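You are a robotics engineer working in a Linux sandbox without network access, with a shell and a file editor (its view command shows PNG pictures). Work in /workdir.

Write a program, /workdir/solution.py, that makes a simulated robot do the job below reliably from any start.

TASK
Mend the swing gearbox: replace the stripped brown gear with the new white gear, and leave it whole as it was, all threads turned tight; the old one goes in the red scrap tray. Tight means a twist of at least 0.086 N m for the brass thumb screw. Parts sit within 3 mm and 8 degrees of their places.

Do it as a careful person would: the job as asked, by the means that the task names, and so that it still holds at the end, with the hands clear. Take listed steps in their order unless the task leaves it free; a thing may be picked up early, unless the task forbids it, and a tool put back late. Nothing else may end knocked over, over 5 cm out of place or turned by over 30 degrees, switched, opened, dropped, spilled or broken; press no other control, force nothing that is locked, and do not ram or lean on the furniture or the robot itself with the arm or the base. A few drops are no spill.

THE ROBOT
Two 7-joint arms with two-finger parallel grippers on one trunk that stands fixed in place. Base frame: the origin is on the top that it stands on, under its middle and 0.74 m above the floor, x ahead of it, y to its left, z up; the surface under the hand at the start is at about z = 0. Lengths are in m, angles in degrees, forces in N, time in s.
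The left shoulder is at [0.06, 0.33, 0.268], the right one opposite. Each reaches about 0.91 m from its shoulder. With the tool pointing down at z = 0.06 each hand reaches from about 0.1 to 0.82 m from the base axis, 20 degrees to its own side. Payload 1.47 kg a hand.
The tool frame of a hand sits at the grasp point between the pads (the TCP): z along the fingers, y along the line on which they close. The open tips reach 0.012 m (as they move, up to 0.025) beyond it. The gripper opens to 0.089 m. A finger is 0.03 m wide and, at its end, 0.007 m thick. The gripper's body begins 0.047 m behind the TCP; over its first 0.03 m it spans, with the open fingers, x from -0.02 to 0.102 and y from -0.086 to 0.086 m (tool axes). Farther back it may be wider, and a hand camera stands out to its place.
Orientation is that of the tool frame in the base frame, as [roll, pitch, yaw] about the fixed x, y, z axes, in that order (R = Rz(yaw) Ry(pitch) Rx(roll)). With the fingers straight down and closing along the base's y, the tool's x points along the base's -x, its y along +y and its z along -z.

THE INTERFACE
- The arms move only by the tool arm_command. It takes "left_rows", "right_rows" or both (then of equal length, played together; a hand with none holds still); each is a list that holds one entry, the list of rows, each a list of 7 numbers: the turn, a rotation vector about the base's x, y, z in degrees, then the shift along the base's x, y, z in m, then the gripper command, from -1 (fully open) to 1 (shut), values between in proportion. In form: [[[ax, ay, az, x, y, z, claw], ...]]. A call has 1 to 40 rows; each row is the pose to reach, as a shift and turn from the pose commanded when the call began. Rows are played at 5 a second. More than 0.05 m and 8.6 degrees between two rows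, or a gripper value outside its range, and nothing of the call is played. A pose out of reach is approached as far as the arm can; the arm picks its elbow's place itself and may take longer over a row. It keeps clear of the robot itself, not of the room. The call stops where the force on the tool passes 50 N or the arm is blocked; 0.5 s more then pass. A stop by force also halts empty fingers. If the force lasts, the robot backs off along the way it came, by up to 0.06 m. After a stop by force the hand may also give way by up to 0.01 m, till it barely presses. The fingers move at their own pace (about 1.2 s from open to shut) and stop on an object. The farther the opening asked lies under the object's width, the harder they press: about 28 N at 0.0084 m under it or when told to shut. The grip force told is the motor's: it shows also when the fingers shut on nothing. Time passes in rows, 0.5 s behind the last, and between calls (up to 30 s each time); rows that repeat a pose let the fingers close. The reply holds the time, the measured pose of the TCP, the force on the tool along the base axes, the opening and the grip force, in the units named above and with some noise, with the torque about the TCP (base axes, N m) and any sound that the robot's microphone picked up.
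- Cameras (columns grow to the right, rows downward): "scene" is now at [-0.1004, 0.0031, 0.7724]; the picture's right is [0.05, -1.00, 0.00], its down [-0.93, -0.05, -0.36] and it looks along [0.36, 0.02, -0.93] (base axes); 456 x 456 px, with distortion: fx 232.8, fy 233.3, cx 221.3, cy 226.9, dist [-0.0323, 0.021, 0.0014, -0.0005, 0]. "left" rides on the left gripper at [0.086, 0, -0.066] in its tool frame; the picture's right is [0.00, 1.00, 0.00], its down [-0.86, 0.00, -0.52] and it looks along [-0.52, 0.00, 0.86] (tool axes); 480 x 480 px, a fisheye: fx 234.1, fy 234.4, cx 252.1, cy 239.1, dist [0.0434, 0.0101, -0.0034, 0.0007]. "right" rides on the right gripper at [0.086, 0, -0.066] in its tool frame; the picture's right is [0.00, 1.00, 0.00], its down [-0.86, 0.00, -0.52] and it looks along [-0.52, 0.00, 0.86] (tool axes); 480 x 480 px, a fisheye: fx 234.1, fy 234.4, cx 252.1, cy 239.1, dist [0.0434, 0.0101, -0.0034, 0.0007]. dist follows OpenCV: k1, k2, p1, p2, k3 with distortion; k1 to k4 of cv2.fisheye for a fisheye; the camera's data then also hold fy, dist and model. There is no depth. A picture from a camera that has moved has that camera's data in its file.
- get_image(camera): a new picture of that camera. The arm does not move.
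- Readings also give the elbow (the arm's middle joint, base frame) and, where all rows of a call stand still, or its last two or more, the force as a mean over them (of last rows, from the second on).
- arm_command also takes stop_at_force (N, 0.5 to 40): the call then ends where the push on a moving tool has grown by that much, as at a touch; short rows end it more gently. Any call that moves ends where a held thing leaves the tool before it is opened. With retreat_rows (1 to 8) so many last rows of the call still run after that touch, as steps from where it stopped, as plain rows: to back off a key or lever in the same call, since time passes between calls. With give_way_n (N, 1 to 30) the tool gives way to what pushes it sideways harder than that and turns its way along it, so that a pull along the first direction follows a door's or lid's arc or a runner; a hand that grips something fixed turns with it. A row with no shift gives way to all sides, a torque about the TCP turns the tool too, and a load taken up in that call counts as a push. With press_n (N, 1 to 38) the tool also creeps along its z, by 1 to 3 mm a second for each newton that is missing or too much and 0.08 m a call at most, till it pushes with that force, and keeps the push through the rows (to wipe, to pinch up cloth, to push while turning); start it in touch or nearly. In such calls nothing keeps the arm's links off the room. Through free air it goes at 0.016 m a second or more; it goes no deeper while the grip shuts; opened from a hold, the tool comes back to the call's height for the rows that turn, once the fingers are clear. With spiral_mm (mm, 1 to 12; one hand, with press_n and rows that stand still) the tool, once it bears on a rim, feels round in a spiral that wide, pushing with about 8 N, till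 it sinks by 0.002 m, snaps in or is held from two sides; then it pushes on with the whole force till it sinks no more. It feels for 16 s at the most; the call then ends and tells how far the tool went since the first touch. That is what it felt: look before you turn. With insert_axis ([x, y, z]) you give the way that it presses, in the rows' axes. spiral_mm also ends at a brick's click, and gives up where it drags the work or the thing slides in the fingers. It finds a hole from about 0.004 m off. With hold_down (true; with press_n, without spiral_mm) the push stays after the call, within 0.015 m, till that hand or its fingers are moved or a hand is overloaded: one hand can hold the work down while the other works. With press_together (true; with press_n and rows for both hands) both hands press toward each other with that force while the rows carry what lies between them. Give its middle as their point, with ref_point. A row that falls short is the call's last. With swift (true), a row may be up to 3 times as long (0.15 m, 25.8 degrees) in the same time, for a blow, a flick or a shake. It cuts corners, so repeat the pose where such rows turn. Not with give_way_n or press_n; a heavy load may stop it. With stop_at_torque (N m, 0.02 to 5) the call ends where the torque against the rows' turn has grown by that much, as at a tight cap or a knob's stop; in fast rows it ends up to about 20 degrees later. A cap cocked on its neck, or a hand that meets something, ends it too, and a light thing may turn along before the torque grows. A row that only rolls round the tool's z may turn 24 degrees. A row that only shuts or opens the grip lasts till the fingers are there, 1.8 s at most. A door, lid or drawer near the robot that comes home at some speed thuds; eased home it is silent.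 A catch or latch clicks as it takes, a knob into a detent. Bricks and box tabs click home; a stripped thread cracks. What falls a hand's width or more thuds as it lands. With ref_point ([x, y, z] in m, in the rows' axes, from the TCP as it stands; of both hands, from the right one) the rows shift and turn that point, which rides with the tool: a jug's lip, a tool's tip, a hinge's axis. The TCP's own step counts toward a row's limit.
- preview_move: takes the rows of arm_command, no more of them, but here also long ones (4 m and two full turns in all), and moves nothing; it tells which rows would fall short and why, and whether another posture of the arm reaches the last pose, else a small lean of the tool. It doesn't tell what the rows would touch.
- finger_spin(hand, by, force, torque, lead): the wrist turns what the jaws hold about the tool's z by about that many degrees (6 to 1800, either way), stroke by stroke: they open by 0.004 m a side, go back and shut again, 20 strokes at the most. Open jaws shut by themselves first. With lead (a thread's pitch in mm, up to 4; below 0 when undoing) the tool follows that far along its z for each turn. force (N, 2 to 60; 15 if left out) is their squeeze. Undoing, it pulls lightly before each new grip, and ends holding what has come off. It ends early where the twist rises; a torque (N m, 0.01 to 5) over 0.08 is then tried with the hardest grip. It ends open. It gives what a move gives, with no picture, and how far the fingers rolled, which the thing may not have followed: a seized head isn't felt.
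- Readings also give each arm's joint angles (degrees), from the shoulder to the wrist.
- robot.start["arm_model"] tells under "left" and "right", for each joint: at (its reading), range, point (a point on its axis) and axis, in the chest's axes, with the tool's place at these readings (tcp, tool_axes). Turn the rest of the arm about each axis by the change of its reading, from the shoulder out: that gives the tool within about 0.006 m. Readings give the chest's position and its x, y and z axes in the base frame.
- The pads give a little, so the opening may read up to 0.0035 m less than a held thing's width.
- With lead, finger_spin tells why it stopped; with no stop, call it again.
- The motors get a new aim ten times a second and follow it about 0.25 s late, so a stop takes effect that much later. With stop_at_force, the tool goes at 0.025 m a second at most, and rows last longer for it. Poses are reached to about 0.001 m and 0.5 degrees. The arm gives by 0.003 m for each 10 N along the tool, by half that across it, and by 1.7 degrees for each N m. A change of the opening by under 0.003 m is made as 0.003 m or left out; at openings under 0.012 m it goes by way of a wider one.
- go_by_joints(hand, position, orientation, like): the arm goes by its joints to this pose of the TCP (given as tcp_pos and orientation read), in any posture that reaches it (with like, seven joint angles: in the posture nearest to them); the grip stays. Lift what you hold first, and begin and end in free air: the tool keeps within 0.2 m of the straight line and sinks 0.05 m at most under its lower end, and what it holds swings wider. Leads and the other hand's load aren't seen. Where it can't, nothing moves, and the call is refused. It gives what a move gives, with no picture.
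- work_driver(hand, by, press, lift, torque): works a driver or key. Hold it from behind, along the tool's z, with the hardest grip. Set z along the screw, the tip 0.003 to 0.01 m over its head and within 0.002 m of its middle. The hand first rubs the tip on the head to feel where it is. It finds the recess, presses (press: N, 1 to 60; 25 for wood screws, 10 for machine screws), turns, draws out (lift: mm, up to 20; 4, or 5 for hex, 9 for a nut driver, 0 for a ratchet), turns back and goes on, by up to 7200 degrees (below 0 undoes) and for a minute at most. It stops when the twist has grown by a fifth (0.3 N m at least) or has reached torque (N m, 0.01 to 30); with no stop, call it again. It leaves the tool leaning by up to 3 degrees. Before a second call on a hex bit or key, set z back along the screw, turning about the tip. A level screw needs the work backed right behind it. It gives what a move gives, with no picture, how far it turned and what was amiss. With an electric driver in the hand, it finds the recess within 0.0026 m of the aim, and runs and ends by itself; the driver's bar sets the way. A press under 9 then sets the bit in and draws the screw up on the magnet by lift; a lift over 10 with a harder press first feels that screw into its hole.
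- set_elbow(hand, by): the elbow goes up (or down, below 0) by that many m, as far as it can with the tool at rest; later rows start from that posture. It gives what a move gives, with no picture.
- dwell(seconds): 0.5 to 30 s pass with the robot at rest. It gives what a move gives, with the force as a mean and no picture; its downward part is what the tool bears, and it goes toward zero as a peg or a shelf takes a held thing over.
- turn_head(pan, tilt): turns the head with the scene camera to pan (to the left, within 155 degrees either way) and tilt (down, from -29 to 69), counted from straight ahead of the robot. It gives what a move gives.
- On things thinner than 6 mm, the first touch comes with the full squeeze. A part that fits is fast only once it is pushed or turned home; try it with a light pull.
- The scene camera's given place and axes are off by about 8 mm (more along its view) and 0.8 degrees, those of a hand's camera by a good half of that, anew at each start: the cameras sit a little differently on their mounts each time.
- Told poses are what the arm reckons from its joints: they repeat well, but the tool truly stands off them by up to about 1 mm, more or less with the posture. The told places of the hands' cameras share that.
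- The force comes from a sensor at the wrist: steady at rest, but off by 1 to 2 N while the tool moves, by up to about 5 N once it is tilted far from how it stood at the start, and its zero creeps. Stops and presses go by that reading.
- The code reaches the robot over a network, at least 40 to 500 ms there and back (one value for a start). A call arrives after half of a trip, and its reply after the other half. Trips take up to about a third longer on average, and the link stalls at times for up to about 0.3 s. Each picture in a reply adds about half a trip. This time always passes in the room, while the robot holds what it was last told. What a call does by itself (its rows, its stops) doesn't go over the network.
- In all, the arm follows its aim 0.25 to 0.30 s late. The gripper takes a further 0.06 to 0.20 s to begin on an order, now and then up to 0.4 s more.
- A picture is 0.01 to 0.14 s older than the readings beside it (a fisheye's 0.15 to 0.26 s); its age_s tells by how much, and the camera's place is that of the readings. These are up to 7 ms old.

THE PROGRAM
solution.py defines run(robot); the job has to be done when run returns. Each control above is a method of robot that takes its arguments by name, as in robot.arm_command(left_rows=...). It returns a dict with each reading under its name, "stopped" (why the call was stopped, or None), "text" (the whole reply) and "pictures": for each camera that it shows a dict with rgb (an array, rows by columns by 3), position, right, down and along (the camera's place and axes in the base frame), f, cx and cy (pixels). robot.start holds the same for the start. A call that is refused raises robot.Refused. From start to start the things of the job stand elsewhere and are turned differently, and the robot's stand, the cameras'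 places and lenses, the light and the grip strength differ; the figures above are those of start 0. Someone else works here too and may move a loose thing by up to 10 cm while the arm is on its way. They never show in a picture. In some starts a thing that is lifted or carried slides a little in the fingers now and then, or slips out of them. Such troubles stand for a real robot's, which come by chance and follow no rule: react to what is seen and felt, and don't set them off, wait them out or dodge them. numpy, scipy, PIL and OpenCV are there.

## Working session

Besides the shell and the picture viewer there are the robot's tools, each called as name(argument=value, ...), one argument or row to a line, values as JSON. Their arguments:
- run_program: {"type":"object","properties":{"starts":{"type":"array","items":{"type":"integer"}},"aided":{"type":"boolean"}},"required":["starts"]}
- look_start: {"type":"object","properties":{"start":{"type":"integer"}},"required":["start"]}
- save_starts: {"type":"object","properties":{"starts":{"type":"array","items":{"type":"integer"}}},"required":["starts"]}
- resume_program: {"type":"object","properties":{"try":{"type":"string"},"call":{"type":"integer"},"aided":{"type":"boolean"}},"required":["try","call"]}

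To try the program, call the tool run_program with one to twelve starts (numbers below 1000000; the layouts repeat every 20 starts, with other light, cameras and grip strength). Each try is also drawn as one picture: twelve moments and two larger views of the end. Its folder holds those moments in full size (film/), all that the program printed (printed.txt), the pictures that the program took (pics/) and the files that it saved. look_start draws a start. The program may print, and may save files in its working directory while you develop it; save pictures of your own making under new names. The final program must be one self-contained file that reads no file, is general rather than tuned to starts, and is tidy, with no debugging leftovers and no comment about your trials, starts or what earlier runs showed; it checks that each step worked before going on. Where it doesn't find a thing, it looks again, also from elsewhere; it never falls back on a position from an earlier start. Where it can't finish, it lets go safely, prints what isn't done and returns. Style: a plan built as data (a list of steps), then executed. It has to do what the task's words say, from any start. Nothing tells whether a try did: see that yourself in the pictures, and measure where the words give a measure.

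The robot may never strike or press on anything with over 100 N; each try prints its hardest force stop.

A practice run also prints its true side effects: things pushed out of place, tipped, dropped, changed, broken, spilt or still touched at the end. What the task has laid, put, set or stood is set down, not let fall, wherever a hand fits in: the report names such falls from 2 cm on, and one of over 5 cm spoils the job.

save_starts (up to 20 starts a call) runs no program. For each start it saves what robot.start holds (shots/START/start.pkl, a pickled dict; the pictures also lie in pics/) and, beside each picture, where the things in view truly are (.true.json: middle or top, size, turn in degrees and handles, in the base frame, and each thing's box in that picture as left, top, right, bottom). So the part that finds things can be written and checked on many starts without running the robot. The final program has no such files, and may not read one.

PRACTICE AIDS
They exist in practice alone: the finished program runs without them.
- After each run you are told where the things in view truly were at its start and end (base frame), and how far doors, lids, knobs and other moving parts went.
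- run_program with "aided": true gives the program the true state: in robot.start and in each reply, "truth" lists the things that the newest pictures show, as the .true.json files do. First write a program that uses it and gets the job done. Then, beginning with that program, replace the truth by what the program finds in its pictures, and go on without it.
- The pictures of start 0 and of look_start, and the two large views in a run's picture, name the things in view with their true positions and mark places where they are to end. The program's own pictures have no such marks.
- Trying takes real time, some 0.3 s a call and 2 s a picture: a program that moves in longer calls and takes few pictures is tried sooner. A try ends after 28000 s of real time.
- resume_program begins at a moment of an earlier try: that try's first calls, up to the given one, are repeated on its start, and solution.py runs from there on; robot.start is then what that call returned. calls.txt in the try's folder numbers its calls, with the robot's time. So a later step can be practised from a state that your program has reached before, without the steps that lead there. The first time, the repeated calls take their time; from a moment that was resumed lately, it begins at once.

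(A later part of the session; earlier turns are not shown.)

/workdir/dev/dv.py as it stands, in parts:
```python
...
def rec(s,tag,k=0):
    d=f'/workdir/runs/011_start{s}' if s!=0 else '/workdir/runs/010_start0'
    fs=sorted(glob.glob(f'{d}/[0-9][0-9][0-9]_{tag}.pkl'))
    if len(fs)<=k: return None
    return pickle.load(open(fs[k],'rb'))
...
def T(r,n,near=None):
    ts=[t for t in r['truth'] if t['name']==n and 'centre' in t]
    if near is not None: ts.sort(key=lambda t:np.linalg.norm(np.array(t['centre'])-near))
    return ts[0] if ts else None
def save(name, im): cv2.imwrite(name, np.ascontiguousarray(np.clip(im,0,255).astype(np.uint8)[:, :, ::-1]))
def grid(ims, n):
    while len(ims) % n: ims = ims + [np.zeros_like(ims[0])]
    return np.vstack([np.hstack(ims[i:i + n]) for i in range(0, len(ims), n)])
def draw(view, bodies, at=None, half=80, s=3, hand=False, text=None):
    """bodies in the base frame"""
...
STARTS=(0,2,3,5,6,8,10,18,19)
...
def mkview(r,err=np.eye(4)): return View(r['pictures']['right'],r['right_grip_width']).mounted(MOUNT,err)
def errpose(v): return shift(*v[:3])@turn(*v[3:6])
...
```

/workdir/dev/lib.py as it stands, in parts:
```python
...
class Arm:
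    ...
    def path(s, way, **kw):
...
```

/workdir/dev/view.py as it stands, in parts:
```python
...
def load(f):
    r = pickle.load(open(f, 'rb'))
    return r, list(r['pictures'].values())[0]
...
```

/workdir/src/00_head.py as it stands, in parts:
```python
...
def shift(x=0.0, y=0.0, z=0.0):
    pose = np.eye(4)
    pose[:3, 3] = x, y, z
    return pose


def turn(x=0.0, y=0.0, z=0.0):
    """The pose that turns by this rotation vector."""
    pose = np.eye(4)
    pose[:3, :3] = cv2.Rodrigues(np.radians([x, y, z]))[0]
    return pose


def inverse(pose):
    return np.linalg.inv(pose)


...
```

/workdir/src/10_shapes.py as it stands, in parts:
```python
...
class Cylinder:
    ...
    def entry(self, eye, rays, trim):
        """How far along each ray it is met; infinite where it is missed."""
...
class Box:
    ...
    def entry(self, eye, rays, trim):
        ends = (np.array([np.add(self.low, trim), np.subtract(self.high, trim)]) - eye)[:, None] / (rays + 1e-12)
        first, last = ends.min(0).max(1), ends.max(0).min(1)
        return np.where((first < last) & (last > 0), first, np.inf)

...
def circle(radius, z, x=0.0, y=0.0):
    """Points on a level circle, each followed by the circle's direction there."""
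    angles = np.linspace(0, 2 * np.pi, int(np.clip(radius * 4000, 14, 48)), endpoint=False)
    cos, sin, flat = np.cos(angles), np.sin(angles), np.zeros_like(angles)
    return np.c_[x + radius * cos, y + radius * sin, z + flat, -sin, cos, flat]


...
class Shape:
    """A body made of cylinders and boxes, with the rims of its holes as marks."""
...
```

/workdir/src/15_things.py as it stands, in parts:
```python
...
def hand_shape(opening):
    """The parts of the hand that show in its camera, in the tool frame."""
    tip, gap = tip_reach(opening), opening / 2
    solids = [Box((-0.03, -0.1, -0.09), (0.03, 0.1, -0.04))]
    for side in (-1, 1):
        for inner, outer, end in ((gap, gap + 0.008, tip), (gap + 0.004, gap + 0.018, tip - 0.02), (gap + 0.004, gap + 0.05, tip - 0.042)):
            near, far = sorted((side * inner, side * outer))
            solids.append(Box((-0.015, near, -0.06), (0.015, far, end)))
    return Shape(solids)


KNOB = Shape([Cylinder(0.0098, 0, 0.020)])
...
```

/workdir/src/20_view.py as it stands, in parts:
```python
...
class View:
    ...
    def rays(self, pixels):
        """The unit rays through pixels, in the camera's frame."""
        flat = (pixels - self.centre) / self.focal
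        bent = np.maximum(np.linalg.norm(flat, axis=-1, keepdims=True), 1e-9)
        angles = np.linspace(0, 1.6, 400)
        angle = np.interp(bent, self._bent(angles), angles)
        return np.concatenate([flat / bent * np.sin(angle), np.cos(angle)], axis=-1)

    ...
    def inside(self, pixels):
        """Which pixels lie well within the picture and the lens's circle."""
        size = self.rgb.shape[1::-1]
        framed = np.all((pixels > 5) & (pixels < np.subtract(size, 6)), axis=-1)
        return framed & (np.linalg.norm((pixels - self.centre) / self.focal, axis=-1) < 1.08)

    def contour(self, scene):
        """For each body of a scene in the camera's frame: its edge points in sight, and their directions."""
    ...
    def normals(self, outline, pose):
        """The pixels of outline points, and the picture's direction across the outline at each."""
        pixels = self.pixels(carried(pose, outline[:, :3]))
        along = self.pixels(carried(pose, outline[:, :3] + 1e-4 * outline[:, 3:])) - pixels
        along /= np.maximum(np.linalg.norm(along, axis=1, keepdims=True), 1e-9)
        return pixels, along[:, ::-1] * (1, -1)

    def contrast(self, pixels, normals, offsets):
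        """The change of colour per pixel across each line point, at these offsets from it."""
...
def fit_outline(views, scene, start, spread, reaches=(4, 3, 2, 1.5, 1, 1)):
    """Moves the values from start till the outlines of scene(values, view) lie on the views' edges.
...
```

View /workdir/v/a.png

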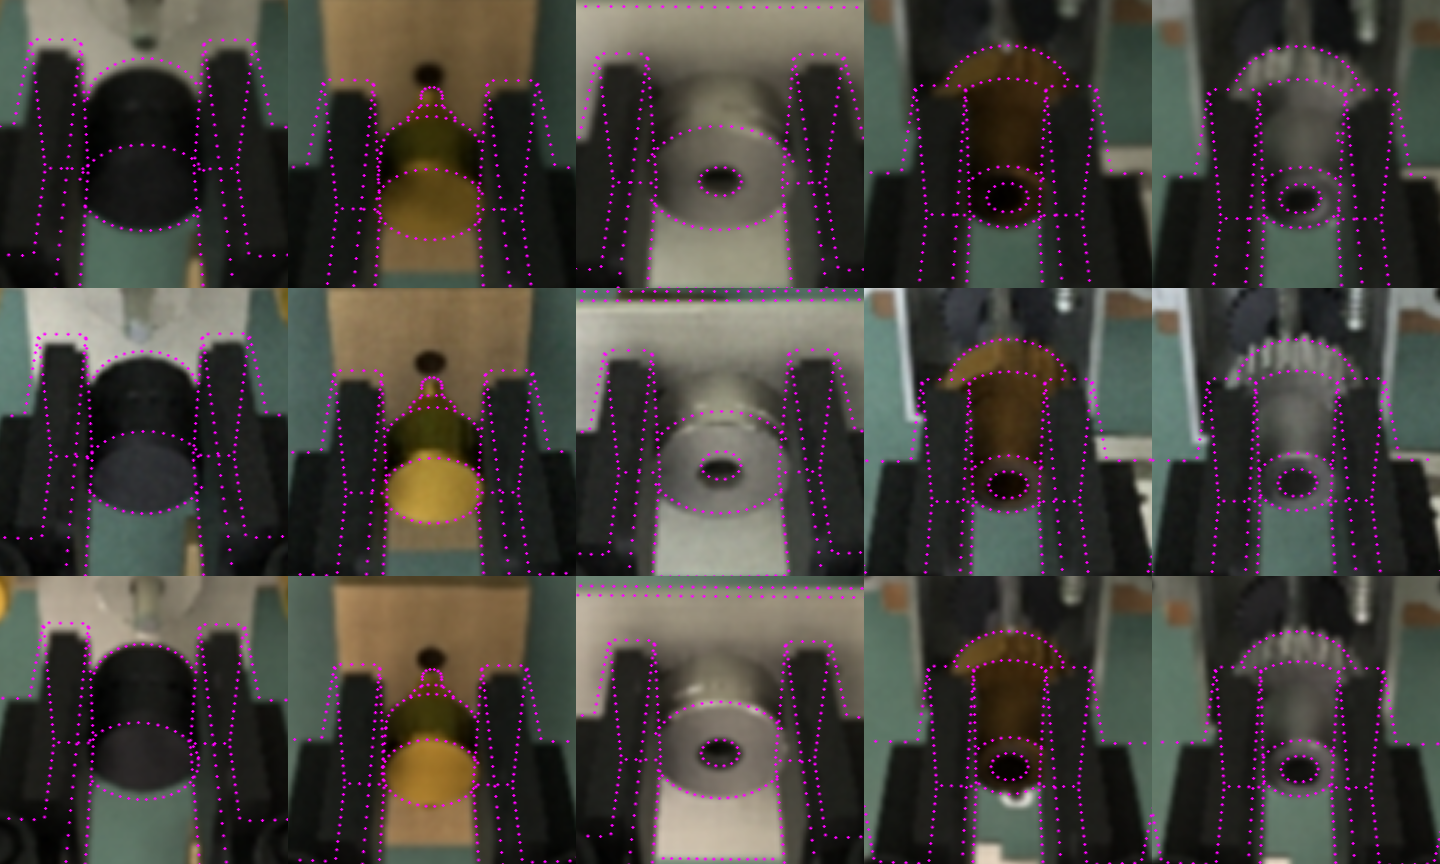

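```bash
cd /workdir; cat > dev/t7.py <<'E'
import sys; sys.path.insert(0,'dev')
from dv import *
cal=pickle.load(open('dev/cal.pkl','rb'))
def tune(name,make,D,tags,h):
    data=[]
    for s in STARTS:
        for tag,held in tags:
            for k in (0,1):
                r=rec(s,tag,k)
                if r is None or (held and r['right_grip_width']<0.005): continue
                v=mkview(r,errpose(cal[s])); t=T(r,name,r['right_tcp_pos'])
                if t is None or t['tilt']>1: continue
                z=t['centre'][2]-h
                if not held: z={True:0.0,False:0.010}[abs(z)<0.003] if z<0.02 else z
                data.append([v,np.array([*t['centre'][:2],z]),held])
    for it in range(3):
        sh=make(D); ds=[]
        for d in data:
            v,c,held=d[:3]
            f=fit_outline([v],lambda y,v:[(sh,inverse(v.camera)@shift(*y))],c,[.002,.002,.0003 if held else .00001],reaches=(3,2,1.5,1,1))
            d[3:]=[shift(*f.values)]; ds.append([*(f.values-c)*1000,f.support,held])
        ds=np.array(ds)
        for hd in (0,1):
            if (ds[:,4]==hd).any(): print(name,hd,np.round(ds[ds[:,4]==hd].mean(0),2),np.round(ds[ds[:,4]==hd].std(0),2))
        def score(D):
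            sh=make(D); tot=0
            for v,c,held,P in data:
                p=inverse(v.camera)@P; o=v.contour([(sh,p)])[0]
                if len(o):
                    px,n=v.normals(o,p); k=v.contrast(px,n,np.array([0.]))[:,0]; tot+=np.mean(k/(k+25))
            return tot
        for k in D:
            st=np.arange(-5,6)*(0.0002 if it==0 else 0.0001); sc=[score({**D,k:D[k]+d}) for d in st]; D[k]=float(round(D[k]+st[int(np.argmax(sc))],5))
        print(D)
tune('brass thumb screw',lambda D:Shape([Cylinder(D['tr'],D['tl'],D['cl']),Cylinder(D['cr'],D['cl'],D['hl']),Cylinder(D['hr'],D['hl'],D['hh'])]),dict(tr=.002,tl=0,cr=.0045,cl=.008,hr=.0087,hl=.016,hh=.028),[('screw_over_block',1),('screw_carried',1),('screw_over',1),('screw_near',0),('screw_set',0)],0.014)
g=lambda D:Shape([Cylinder(D['tr'],D['tl'],D['th']),Cylinder(D['hr'],D['th'],D['hh'])],[circle(D['br'],D['hh'])])
tune('white gear',g,dict(tr=.012,tl=0,th=.01,hr=.007,hh=.026,br=.0033),[('white_near',0),('white_pre',0),('white_over',1),('white_carried',1)],0.013)
tune('stripped brown gear',g,dict(tr=.012,tl=0,th=.01,hr=.0065,hh=.026,br=.0033),[('brown_up',1),('brown_carried',1)],0.013)
tune('black swing knob',lambda D:Shape([Cylinder(D['r'],D['l'],D['h'])]),dict(r=.0098,l=0,h=.02),[('knob_up',1),('knob_carried',1),('knob_set',0),('knob_near',0),('knob_carried2',1)],0.01)
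E
time python dev/t7.py
```

```text
brass thumb screw 0 [0.08 0.33 0.   0.6  0.  ] [0.66 0.57 0.   0.05 0.  ]
brass thumb screw 1 [-0.05 -0.2  -0.02  0.52  1.  ] [0.56 0.51 0.02 0.06 0.  ]
{'tr': 0.0018, 'tl': 0.0008, 'cr': 0.0049, 'cl': 0.0082, 'hr': 0.0087, 'hl': 0.0162, 'hh': 0.0278}
brass thumb screw 0 [ 0.06  0.06 -0.    0.62  0.  ] [0.6  0.6  0.   0.05 0.  ]
brass thumb screw 1 [-0.08 -0.19 -0.02  0.58  1.  ] [0.49 0.59 0.02 0.06 0.  ]
{'tr': 0.0019, 'tl': 0.0013, 'cr': 0.0049, 'cl': 0.0081, 'hr': 0.0087, 'hl': 0.0164, 'hh': 0.0278}
brass thumb screw 0 [ 0.07  0.04 -0.    0.63  0.  ] [0.58 0.6  0.   0.05 0.  ]
brass thumb screw 1 [-0.06 -0.17 -0.02  0.56  1.  ] [0.51 0.59 0.02 0.05 0.  ]
{'tr': 0.002, 'tl': 0.0016, 'cr': 0.0049, 'cl': 0.0083, 'hr': 0.0087, 'hl': 0.0165, 'hh': 0.0278}
white gear 0 [-0.   -0.11  0.    0.43  0.  ] [0.39 0.7  0.   0.15 0.  ]
white gear 1 [-0.31  0.27  0.01  0.49  1.  ] [0.44 0.5  0.02 0.09 0.  ]
{'tr': 0.013, 'tl': 0.0002, 'th': 0.0094, 'hr': 0.007, 'hh': 0.0262, 'br': 0.0033}
white gear 0 [ 0.01 -0.13 -0.    0.56  0.  ] [0.36 0.79 0.   0.22 0.  ]
white gear 1 [-0.22  0.34  0.    0.58  1.  ] [0.63 0.46 0.03 0.08 0.  ]
{'tr': 0.013, 'tl': 0.0004, 'th': 0.0094, 'hr': 0.007, 'hh': 0.0263, 'br': 0.0034}
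white gear 0 [ 0.01 -0.08 -0.    0.56  0.  ] [0.36 0.78 0.   0.22 0.  ]
white gear 1 [-0.19  0.39 -0.    0.57  1.  ] [0.62 0.46 0.02 0.09 0.  ]
{'tr': 0.013, 'tl': 0.0005, 'th': 0.0094, 'hr': 0.007, 'hh': 0.0264, 'br': 0.0034}
stripped brown gear 1 [-0.05 -0.38  0.04  0.57  1.  ] [0.53 0.59 0.03 0.07 0.  ]
{'tr': 0.0124, 'tl': 0.0, 'th': 0.0098, 'hr': 0.0067, 'hh': 0.026, 'br': 0.0033}
stripped brown gear 1 [ 0.22 -0.51 -0.    0.63  1.  ] [0.56 0.61 0.02 0.08 0.  ]
{'tr': 0.0124, 'tl': 0.0, 'th': 0.0096, 'hr': 0.0067, 'hh': 0.026, 'br': 0.0034}
stripped brown gear 1 [ 0.21 -0.58 -0.01  0.63  1.  ] [0.56 0.58 0.02 0.08 0.  ]
{'tr': 0.0125, 'tl': -0.0001, 'th': 0.0098, 'hr': 0.0067, 'hh': 0.0259, 'br': 0.0034}
black swing knob 0 [-0.18  1.04 -0.    0.72  0.  ] [0.66 0.43 0.   0.02 0.  ]
black swing knob 1 [ 0.16  0.43 -0.01  0.45  1.  ] [0.57 0.6  0.02 0.1  0.  ]
{'r': 0.0096, 'l': 0.001, 'h': 0.02}
black swing knob 0 [-0.18  0.83  0.    0.82  0.  ] [0.69 0.43 0.   0.06 0.  ]
black swing knob 1 [-0.03  0.37 -0.07  0.63  1.  ] [0.66 0.53 0.03 0.11 0.  ]
{'r': 0.0097, 'l': 0.0013, 'h': 0.0196}
black swing knob 0 [-0.18  0.71  0.    0.9   0.  ] [0.68 0.44 0.   0.03 0.  ]
black swing knob 1 [-0.03  0.42 -0.02  0.75  1.  ] [0.68 0.49 0.05 0.07 0.  ]
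{'r': 0.0099, 'l': 0.0016, 'h': 0.0194}
real	0m19.405s
user	0m19.168s
sys	0m0.255s
```

```bash
cd /workdir; cat > dev/t8.py <<'E'
import sys; sys.path.insert(0,'dev')
from dv import *
import matplotlib; matplotlib.use('Agg'); import matplotlib.pyplot as plt
E
python dev/t8.py; python - <<'E'
import json,glob,numpy as np
for s in range(20):
    ts={}
    for f in glob.glob(f'/workdir/shots/{s}/**/*.true.json',recursive=True):
        d=json.load(open(f)); d=d if isinstance(d,list) else d.get('things',d)
        for t in d:
            if 'centre' in t: ts.setdefault(t['name'],t)
    if s==0: print({k:(v['centre'],v['size']) for k,v in ts.items()})
    g=ts.get('black swing knob',ts.get('cream gearbox cover')); L=[v for k,v in ts.items() if 'leaflet' in k or 'manual' in k or 'sheet' in k]
    print(s,g['centre'][:2],'white',ts.get('white gear',{}).get('centre'),'tray',ts.get('red scrap tray',{}).get('centre'),ts.get('red scrap tray',{}).get('yaw'),'block',ts.get('screw block',{}).get('centre'),ts.get('screw block',{}).get('yaw'),[(l['centre'][:2],l['yaw']) for l in L])
E
```

```text
{'white gear': ([0.213, -0.068, 0.013], [0.025, 0.025, 0.026]), 'cream gearbox cover': ([0.323, -0.133, 0.081], [0.074, 0.096, 0.017]), 'brass thumb screw': ([0.283, -0.12, 0.081], [0.018, 0.018, 0.028]), 'black swing knob': ([0.323, -0.12, 0.105], [0.02, 0.02, 0.02]), 'screw block': ([0.368, -0.355, 0.009], [0.08, 0.04, 0.018]), 'red scrap tray': ([0.303, 0.135, 0.012], [0.1, 0.08, 0.024]), 'leaflet': ([0.593, -0.018, 0.133], [0.42, 0.193, 0.265])}
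0 [0.323, -0.12] white [0.213, -0.068, 0.013] tray [0.303, 0.135, 0.012] -90.0 block [0.368, -0.355, 0.009] -90.0 [([0.593, -0.018], -95.0)]
1 [0.323, -0.02] white [0.42, -0.003, 0.013] tray [0.208, 0.029, 0.012] -142.0 block [0.368, -0.255, 0.009] -90.0 [([0.624, 0.011], -87.0)]
2 [0.323, -0.12] white [0.186, -0.126, 0.013] tray [0.303, 0.135, 0.012] -90.0 block [0.368, -0.355, 0.009] -90.0 [([0.573, -0.05], -81.0)]
3 [0.323, -0.12] white [0.431, -0.069, 0.013] tray [0.303, 0.135, 0.012] -90.0 block [0.368, -0.355, 0.009] -90.0 [([0.602, -0.111], -98.0)]
4 [0.323, -0.17] white [0.251, -0.268, 0.013] tray [0.303, 0.085, 0.012] -90.0 block [0.368, -0.405, 0.009] -90.0 [([0.564, -0.167], -83.0)]
5 [0.323, -0.02] white [0.145, -0.019, 0.013] tray [0.303, 0.235, 0.012] -90.0 block [0.368, -0.255, 0.009] -90.0 [([0.588, 0.051], -88.0)]
6 [0.273, -0.07] white [0.373, -0.099, 0.013] tray [0.253, 0.185, 0.012] -90.0 block [0.318, -0.305, 0.009] -90.0 [([0.512, 0.051], -91.0)]
7 [0.273, -0.07] white [0.331, -0.146, 0.013] tray [0.253, 0.185, 0.012] -90.0 block [0.318, -0.305, 0.009] -90.0 [([0.538, 0.045], -101.0)]
8 [0.273, -0.07] white [0.115, -0.043, 0.013] tray [0.253, 0.185, 0.012] -90.0 block [0.318, -0.305, 0.009] -90.0 [([0.513, -0.092], -90.0)]
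9 [0.323, -0.12] white [0.187, -0.226, 0.013] tray [0.303, 0.135, 0.012] -90.0 block [0.368, -0.355, 0.009] -90.0 [([0.616, -0.207], -88.0)]
10 [0.323, -0.12] white [0.463, 0.012, 0.013] tray [0.303, 0.135, 0.012] -90.0 block [0.368, -0.355, 0.009] -90.0 [([0.57, -0.232], -90.0)]
11 [0.323, -0.02] white [0.265, 0.053, 0.013] tray [0.303, 0.235, 0.012] -90.0 block [0.368, -0.255, 0.009] -90.0 [([0.601, -0.108], -86.0)]
12 [0.323, -0.02] white [0.316, -0.168, 0.013] tray [0.226, -0.017, 0.012] 100.0 block [0.368, -0.255, 0.009] -90.0 [([0.587, -0.015], -103.0)]
13 [0.323, -0.02] white [0.117, -0.207, 0.013] tray [0.303, 0.235, 0.012] -90.0 block [0.368, -0.255, 0.009] -90.0 [([0.611, 0.023], -92.0)]
14 [0.323, -0.12] white [0.153, -0.185, 0.013] tray [0.303, 0.135, 0.012] -90.0 block [0.368, -0.355, 0.009] -90.0 [([0.598, -0.207], -88.0)]
15 [0.323, -0.02] white [0.203, -0.088, 0.013] tray [0.197, 0.018, 0.012] 1.0 block [0.368, -0.255, 0.009] -90.0 [([0.535, 0.012], -87.0)]
16 [0.323, -0.02] white [0.103, -0.16, 0.013] tray [0.303, 0.235, 0.012] -90.0 block [0.368, -0.255, 0.009] -90.0 [([0.511, 0.105], -89.0)]
17 [0.323, -0.22] white [0.419, -0.188, 0.013] tray [0.303, 0.035, 0.012] -90.0 block [0.368, -0.455, 0.009] -90.0 [([0.589, -0.248], -78.0)]
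18 [0.323, -0.12] white [0.328, -0.255, 0.013] tray [0.303, 0.135, 0.012] -90.0 block [0.368, -0.355, 0.009] -90.0 [([0.587, -0.103], -77.0)]
19 [0.323, -0.17] white [0.126, -0.142, 0.013] tray [0.303, 0.085, 0.012] -90.0 block [0.368, -0.405, 0.009] -90.0 [([0.615, -0.09], -89.0)]Traceback (most recent call last):
  File "/workdir/dev/t8.py", line 3, in <module>
    import matplotlib; matplotlib.use('Agg'); import matplotlib.pyplot as plt
    ^^^^^^^^^^^^^^^^^
ModuleNotFoundError: No module named 'matplotlib'
```

```bash
cd /workdir; python - <<'E'
s=open('src/15_things.py').read()
i=s.index('KNOB = ')
s=s[:i]+'''KNOB = Shape([Cylinder(0.0098, 0.0012, 0.0196)])
SCREW = Shape([Cylinder(0.002, 0.001, 0.0082), Cylinder(0.0049, 0.0082, 0.0164), Cylinder(0.0087, 0.0164, 0.0278)])
GEAR = Shape([Cylinder(0.0127, 0.0002, 0.0096), Cylinder(0.0069, 0.0096, 0.026)], [circle(0.0034, 0.026), circle(0.0034, 0.0002)])
COVER = Shape([Box((-0.028, -0.0503, 0), (0.028, 0.0237, 0.003)), Box((-0.0482, -0.009, 0), (0.0482, 0.009, 0.003)),
               Cylinder(0.012, 0.003, 0.017)],
              [circle(0.0033, 0.017), circle(0.0026, 0.003, -0.04), circle(0.0026, 0.003, 0.04)])
BLOCK = Shape([Box((-0.04, -0.02, 0), (0.04, 0.02, 0.018))], [circle(0.0027, 0.018, -0.022), circle(0.0027, 0.018, 0.022)])
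TRAY = Shape([Box((-0.05, -0.04, 0), (0.05, 0.04, 0.024))])

'''
s=s.replace("(gap + 0.004, gap + 0.018, tip - 0.02)","(gap + 0.004, gap + 0.024, tip - 0.02)")
open('src/15_things.py','w').write(s)
E
cat > dev/t8.py <<'E'
import sys; sys.path.insert(0,'dev')
from dv import *
cal=pickle.load(open('dev/cal.pkl','rb'))
PIX=np.stack(np.meshgrid(np.arange(480.),np.arange(480.)),-1)
things={'white gear':(GEAR,.013,0),'stripped brown gear':(GEAR,.013,0),'black swing knob':(KNOB,.01,0),'brass thumb screw':(SCREW,.014,0),'screw block':(BLOCK,.009,0),'red scrap tray':(TRAY,.012,0),'cream gearbox cover':(COVER,.0085,90)}
acc={}
for s in STARTS:
    for tag in ('survey','cal1','cal3','knob_set','screw_set','cover_set','brown_set','brown_carried','white_far','white_near','cover_far','screw_far','screw_near','knob_far','knob_near','empty'):
        r=rec(s,tag)
        if r is None: continue
        v=mkview(r,errpose(cal[s])); rays=v.rays(PIX).reshape(-1,3)
        hand=v.hand.entry(v.hand_pose,rays,-0.003); ok=v.inside(PIX).ravel()&np.isinf(hand)
        W=rays@v.camera[:3,:3].T; t=-v.camera[2,3]/np.minimum(W[:,2],-1e-6); P=v.camera[:3,3]+W*t[:,None]
        rgb=v.rgb.reshape(-1,3)+2; c=np.log(rgb)
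        bench=ok&(P[:,0]>0.1)&(P[:,0]<0.42)&(np.abs(P[:,1])<0.45)
        green=bench&(c[:,1]-c[:,0]>0.15)
        mat=np.median(c[green],0); n=c-mat
        F=np.c_[n.mean(1),n[:,0]-n[:,1],n[:,1]-n[:,2]]
        if tag=='survey': print(s,'mat',np.round(np.exp(mat)),'G-R',round(mat[1]-mat[0],2),'G-B',round(mat[1]-mat[2],2))
        bs=[]
        for t_ in r['truth']:
            if t_['name'] in things and 'centre' in t_ and t_['tilt']<2:
                sh,h,dy=things[t_['name']]; p=shift(*t_['centre'])@shift(z=-h)@turn(z=t_['yaw']+dy)
                if sh is COVER: p=p@shift(y=0.013)
                bs.append((t_['name'],sh,inverse(v.camera)@p,t_))
        ds=np.array([sh.entry(p,rays) for _,sh,p,_ in bs]); 
        for i,(nm,sh,p,t_) in enumerate(bs):
            m=(ok&np.isfinite(ds[i])&(ds.argmin(0)==i)).reshape(480,480); m=ndimage.binary_erosion(m,iterations=2).ravel()
            if m.sum()>20 and (t_['centre'][2]<0.04 or tag in('survey','cal1','cal3') and 'brown' not in nm or tag=='brown_carried' and 'brown' in nm): acc.setdefault(nm,[]).append(F[m][np.random.randint(m.sum(),size=200)])
        acc.setdefault('mat',[]).append(F[green][np.random.randint(green.sum(),size=2000)])
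for k,a in acc.items():
    a=np.vstack(a); print(k.ljust(22),*[nm+str(np.round(np.percentile(a[:,i],[2,10,50,90,98]),2).tolist()).ljust(36) for i,nm in enumerate('Lab')])
E
time python dev/t8.py
```

```text
0 mat [ 78. 103. 101.] G-R 0.28 G-B 0.02
2 mat [ 98. 124. 108.] G-R 0.24 G-B 0.14
3 mat [ 97. 124. 112.] G-R 0.25 G-B 0.1
5 mat [109. 142. 130.] G-R 0.26 G-B 0.08
6 mat [ 80. 100.  93.] G-R 0.21 G-B 0.07
8 mat [ 95. 127. 121.] G-R 0.29 G-B 0.05
10 mat [106. 129. 114.] G-R 0.2 G-B 0.12
18 mat [102. 127. 111.] G-R 0.21 G-B 0.14
19 mat [101. 122. 105.] G-R 0.19 G-B 0.15
white gear             L[-0.72, -0.35, 0.32, 0.64, 0.77]     a[-0.05, 0.19, 0.24, 0.26, 0.27]      b[-0.11, -0.09, -0.06, -0.0, 0.06]   
cream gearbox cover    L[-0.39, 0.09, 0.46, 0.64, 0.77]      a[0.08, 0.23, 0.26, 0.28, 0.29]       b[-0.04, -0.03, -0.01, 0.02, 0.05]   
brass thumb screw      L[-1.22, -0.92, -0.36, 0.4, 0.78]     a[0.25, 0.39, 0.47, 0.57, 0.67]       b[0.29, 0.64, 0.95, 1.35, 1.81]      
black swing knob       L[-1.71, -1.46, -0.74, -0.37, -0.18]  a[-0.02, 0.05, 0.21, 0.24, 0.26]      b[-0.15, -0.14, -0.1, 0.0, 0.05]     
screw block            L[-1.07, -0.87, -0.05, 0.18, 0.24]    a[0.33, 0.37, 0.42, 0.46, 0.47]       b[0.22, 0.24, 0.29, 0.4, 0.47]       
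mat                    L[-0.49, -0.25, 0.0, 0.11, 0.18]      a[-0.05, -0.03, -0.0, 0.03, 0.05]     b[-0.03, -0.02, -0.0, 0.02, 0.04]    
red scrap tray         L[-1.53, -1.21, -0.72, -0.24, -0.09]  a[0.02, 0.21, 1.03, 1.34, 1.54]       b[-0.12, -0.09, 0.0, 0.09, 0.28]     
stripped brown gear    L[-3.31, -2.27, -1.08, -0.26, -0.03]  a[0.47, 0.5, 0.56, 0.74, 0.94]        b[0.2, 0.4, 0.65, 0.93, 1.37]        
real	0m38.301s
user	1m8.424s
sys	0m0.317s
```

```bash
cd /workdir; cat > dev/t9.py <<'E'
import sys; sys.path.insert(0,'dev')
from dv import *
cal=pickle.load(open('dev/cal.pkl','rb'))
s=5; x=cal[s]; g=shift(x[6],x[7],0)
def B(x0,x1,y0,y1,z0,z1): return Box((x0,y0,z0),(x1,y1,z1))
sh=Shape([B(-0.040,0.070,-0.025,0.115,0,0.015),B(-0.028,0.028,-0.05,0.024,0.015,0.072),B(-0.048,0.048,-0.008,0.008,0.055,0.072),B(-0.025,0.058,0.024,0.095,0.015,0.093),B(-0.028,0.062,0.048,0.066,0.015,0.10),B(0.012,0.020,0.095,0.16,0.052,0.06),Cylinder(0.003,0.072,0.106)])
ims=[]
for tag in ('cal0','cal2','cal3','cal4','cal5','white_near'):
    r=rec(s,tag); v=mkview(r,errpose(x))
    ims.append(draw(v,[(sh,g)],g[:3,3]+[0.01,0.04,0.05],160,2,hand=False)[:, :])
save('v/a.png',cv2.resize(grid(ims,3),None,fx=0.8,fy=0.8,interpolation=cv2.INTER_AREA))
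E
time python dev/t9.py
```

```text
real	0m0.651s
user	0m0.694s
sys	0m0.095s
```

View /workdir/v/a.png

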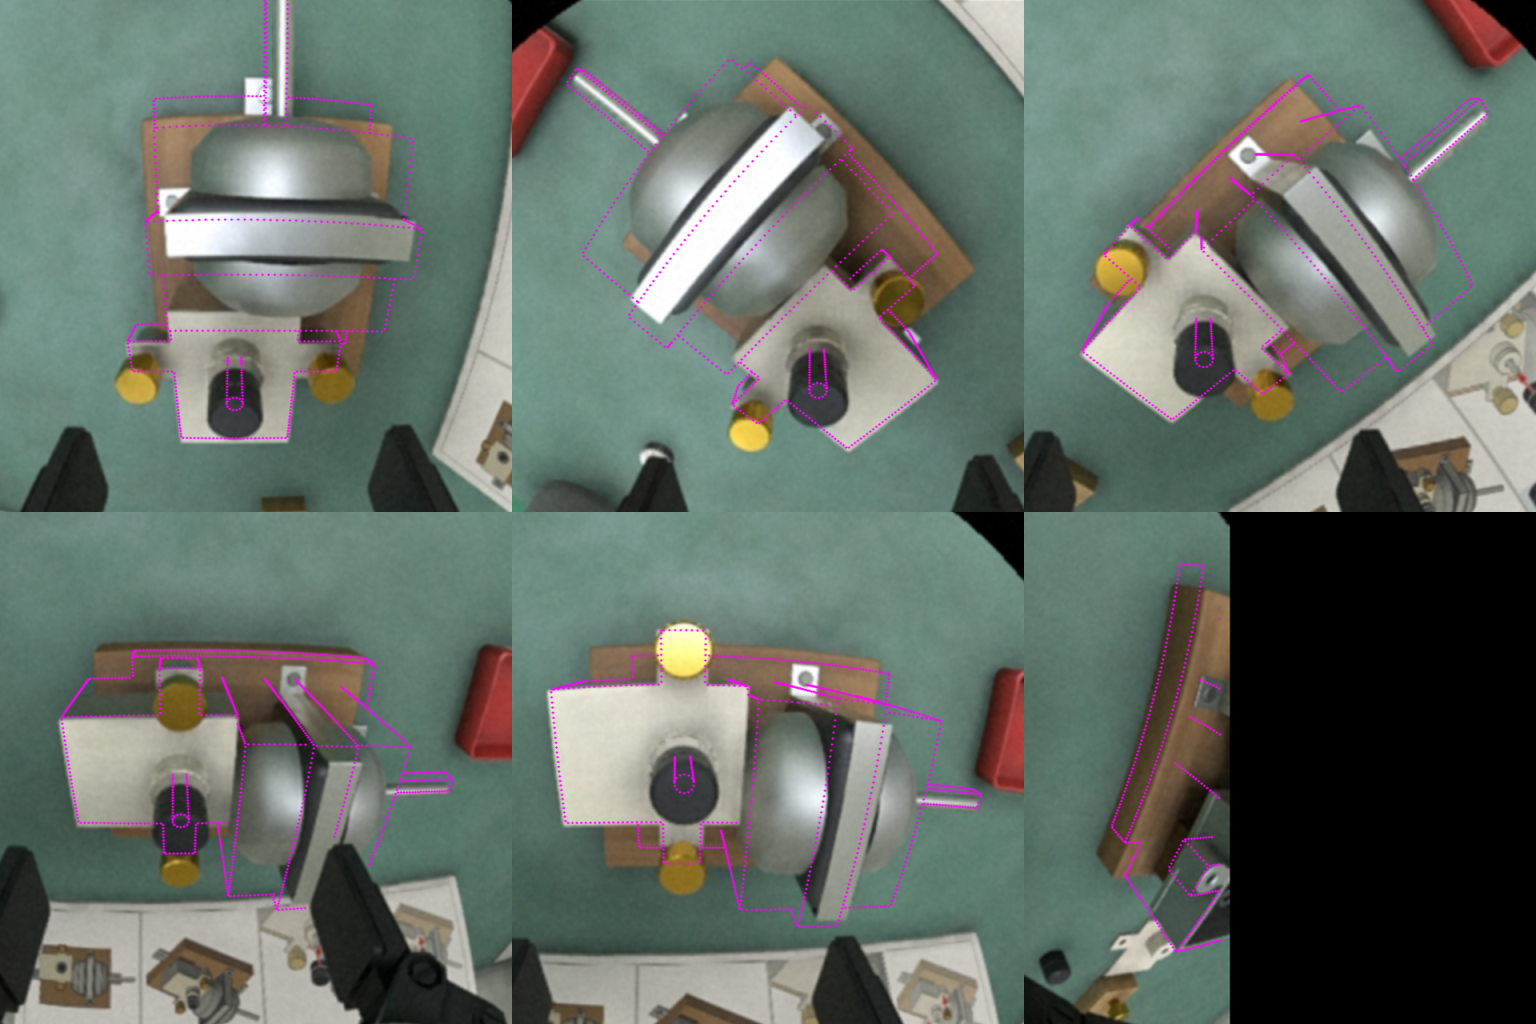

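```bash
cd /workdir; cat > dev/t10.py <<'E'
import sys; sys.path.insert(0,'dev')
from dv import *
cal=pickle.load(open('dev/cal.pkl','rb'))
def B(x0,x1,y0,y1,z0,z1): return Box((x0,y0,z0),(x1,y1,z1))
D=dict(bx0=-0.044,bx1=0.08,by0=-0.042,by1=0.107,bz=0.018,fx0=-0.02,fx1=0.059,fy0=0.051,fy1=0.065,fz=0.10)
def make(D): return Shape([B(D['bx0'],D['bx1'],D['by0'],D['by1'],0,D['bz']),B(D['fx0'],D['fx1'],D['fy0'],D['fy1'],0.02,D['fz'])])
other=Shape([B(-0.028,0.028,-0.05,0.024,0.04,0.075),B(-0.048,0.048,-0.008,0.008,0.055,0.095),B(-0.012,0.052,0.026,0.092,0.03,0.09)])
data=[]
for s in (0,5,18):
    x=cal[s]; g=shift(x[6],x[7],0)
    for tag in ('survey','cal0','cal1','cal2','cal3','cal4','cal5','white_near','white_far','knob_set'):
        v=mkview(rec(s,tag),errpose(x)); data.append((v,inverse(v.camera)@g,g))
def score(D):
    sh=make(D); tot=0
    for v,p,g in data:
        o=v.contour([(sh,p),(other,p)])[0]
        if len(o):
            px,n=v.normals(o,p); k=v.contrast(px,n,np.array([0.]))[:,0]; tot+=np.sum(k/(k+10)-0.2)
    return tot
for it in range(3):
    for k in D:
        st=np.arange(-5,6)*(0.001 if it<2 else 0.0004); sc=[score({**D,k:D[k]+d}) for d in st]; D[k]=float(round(D[k]+st[int(np.argmax(sc))],5))
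    print(D)
ims=[draw(v,[(make(D),g)],g[:3,3]+[0.01,0.04,0.05],160,2) for v,p,g in data[11:19]]
save('v/a.png',cv2.resize(grid(ims,4),None,fx=0.6,fy=0.6,interpolation=cv2.INTER_AREA))
E
time python dev/t10.py
```

```text
{'bx0': -0.045, 'bx1': 0.08, 'by0': -0.045, 'by1': 0.106, 'bz': 0.022, 'fx0': -0.022, 'fx1': 0.059, 'fy0': 0.055, 'fy1': 0.069, 'fz': 0.101}
{'bx0': -0.045, 'bx1': 0.08, 'by0': -0.045, 'by1': 0.105, 'bz': 0.022, 'fx0': -0.022, 'fx1': 0.059, 'fy0': 0.055, 'fy1': 0.069, 'fz': 0.101}
{'bx0': -0.045, 'bx1': 0.0796, 'by0': -0.0446, 'by1': 0.1054, 'bz': 0.022, 'fx0': -0.0216, 'fx1': 0.0586, 'fy0': 0.055, 'fy1': 0.069, 'fz': 0.1006}
real	0m29.997s
user	0m30.033s
sys	0m0.188s
```

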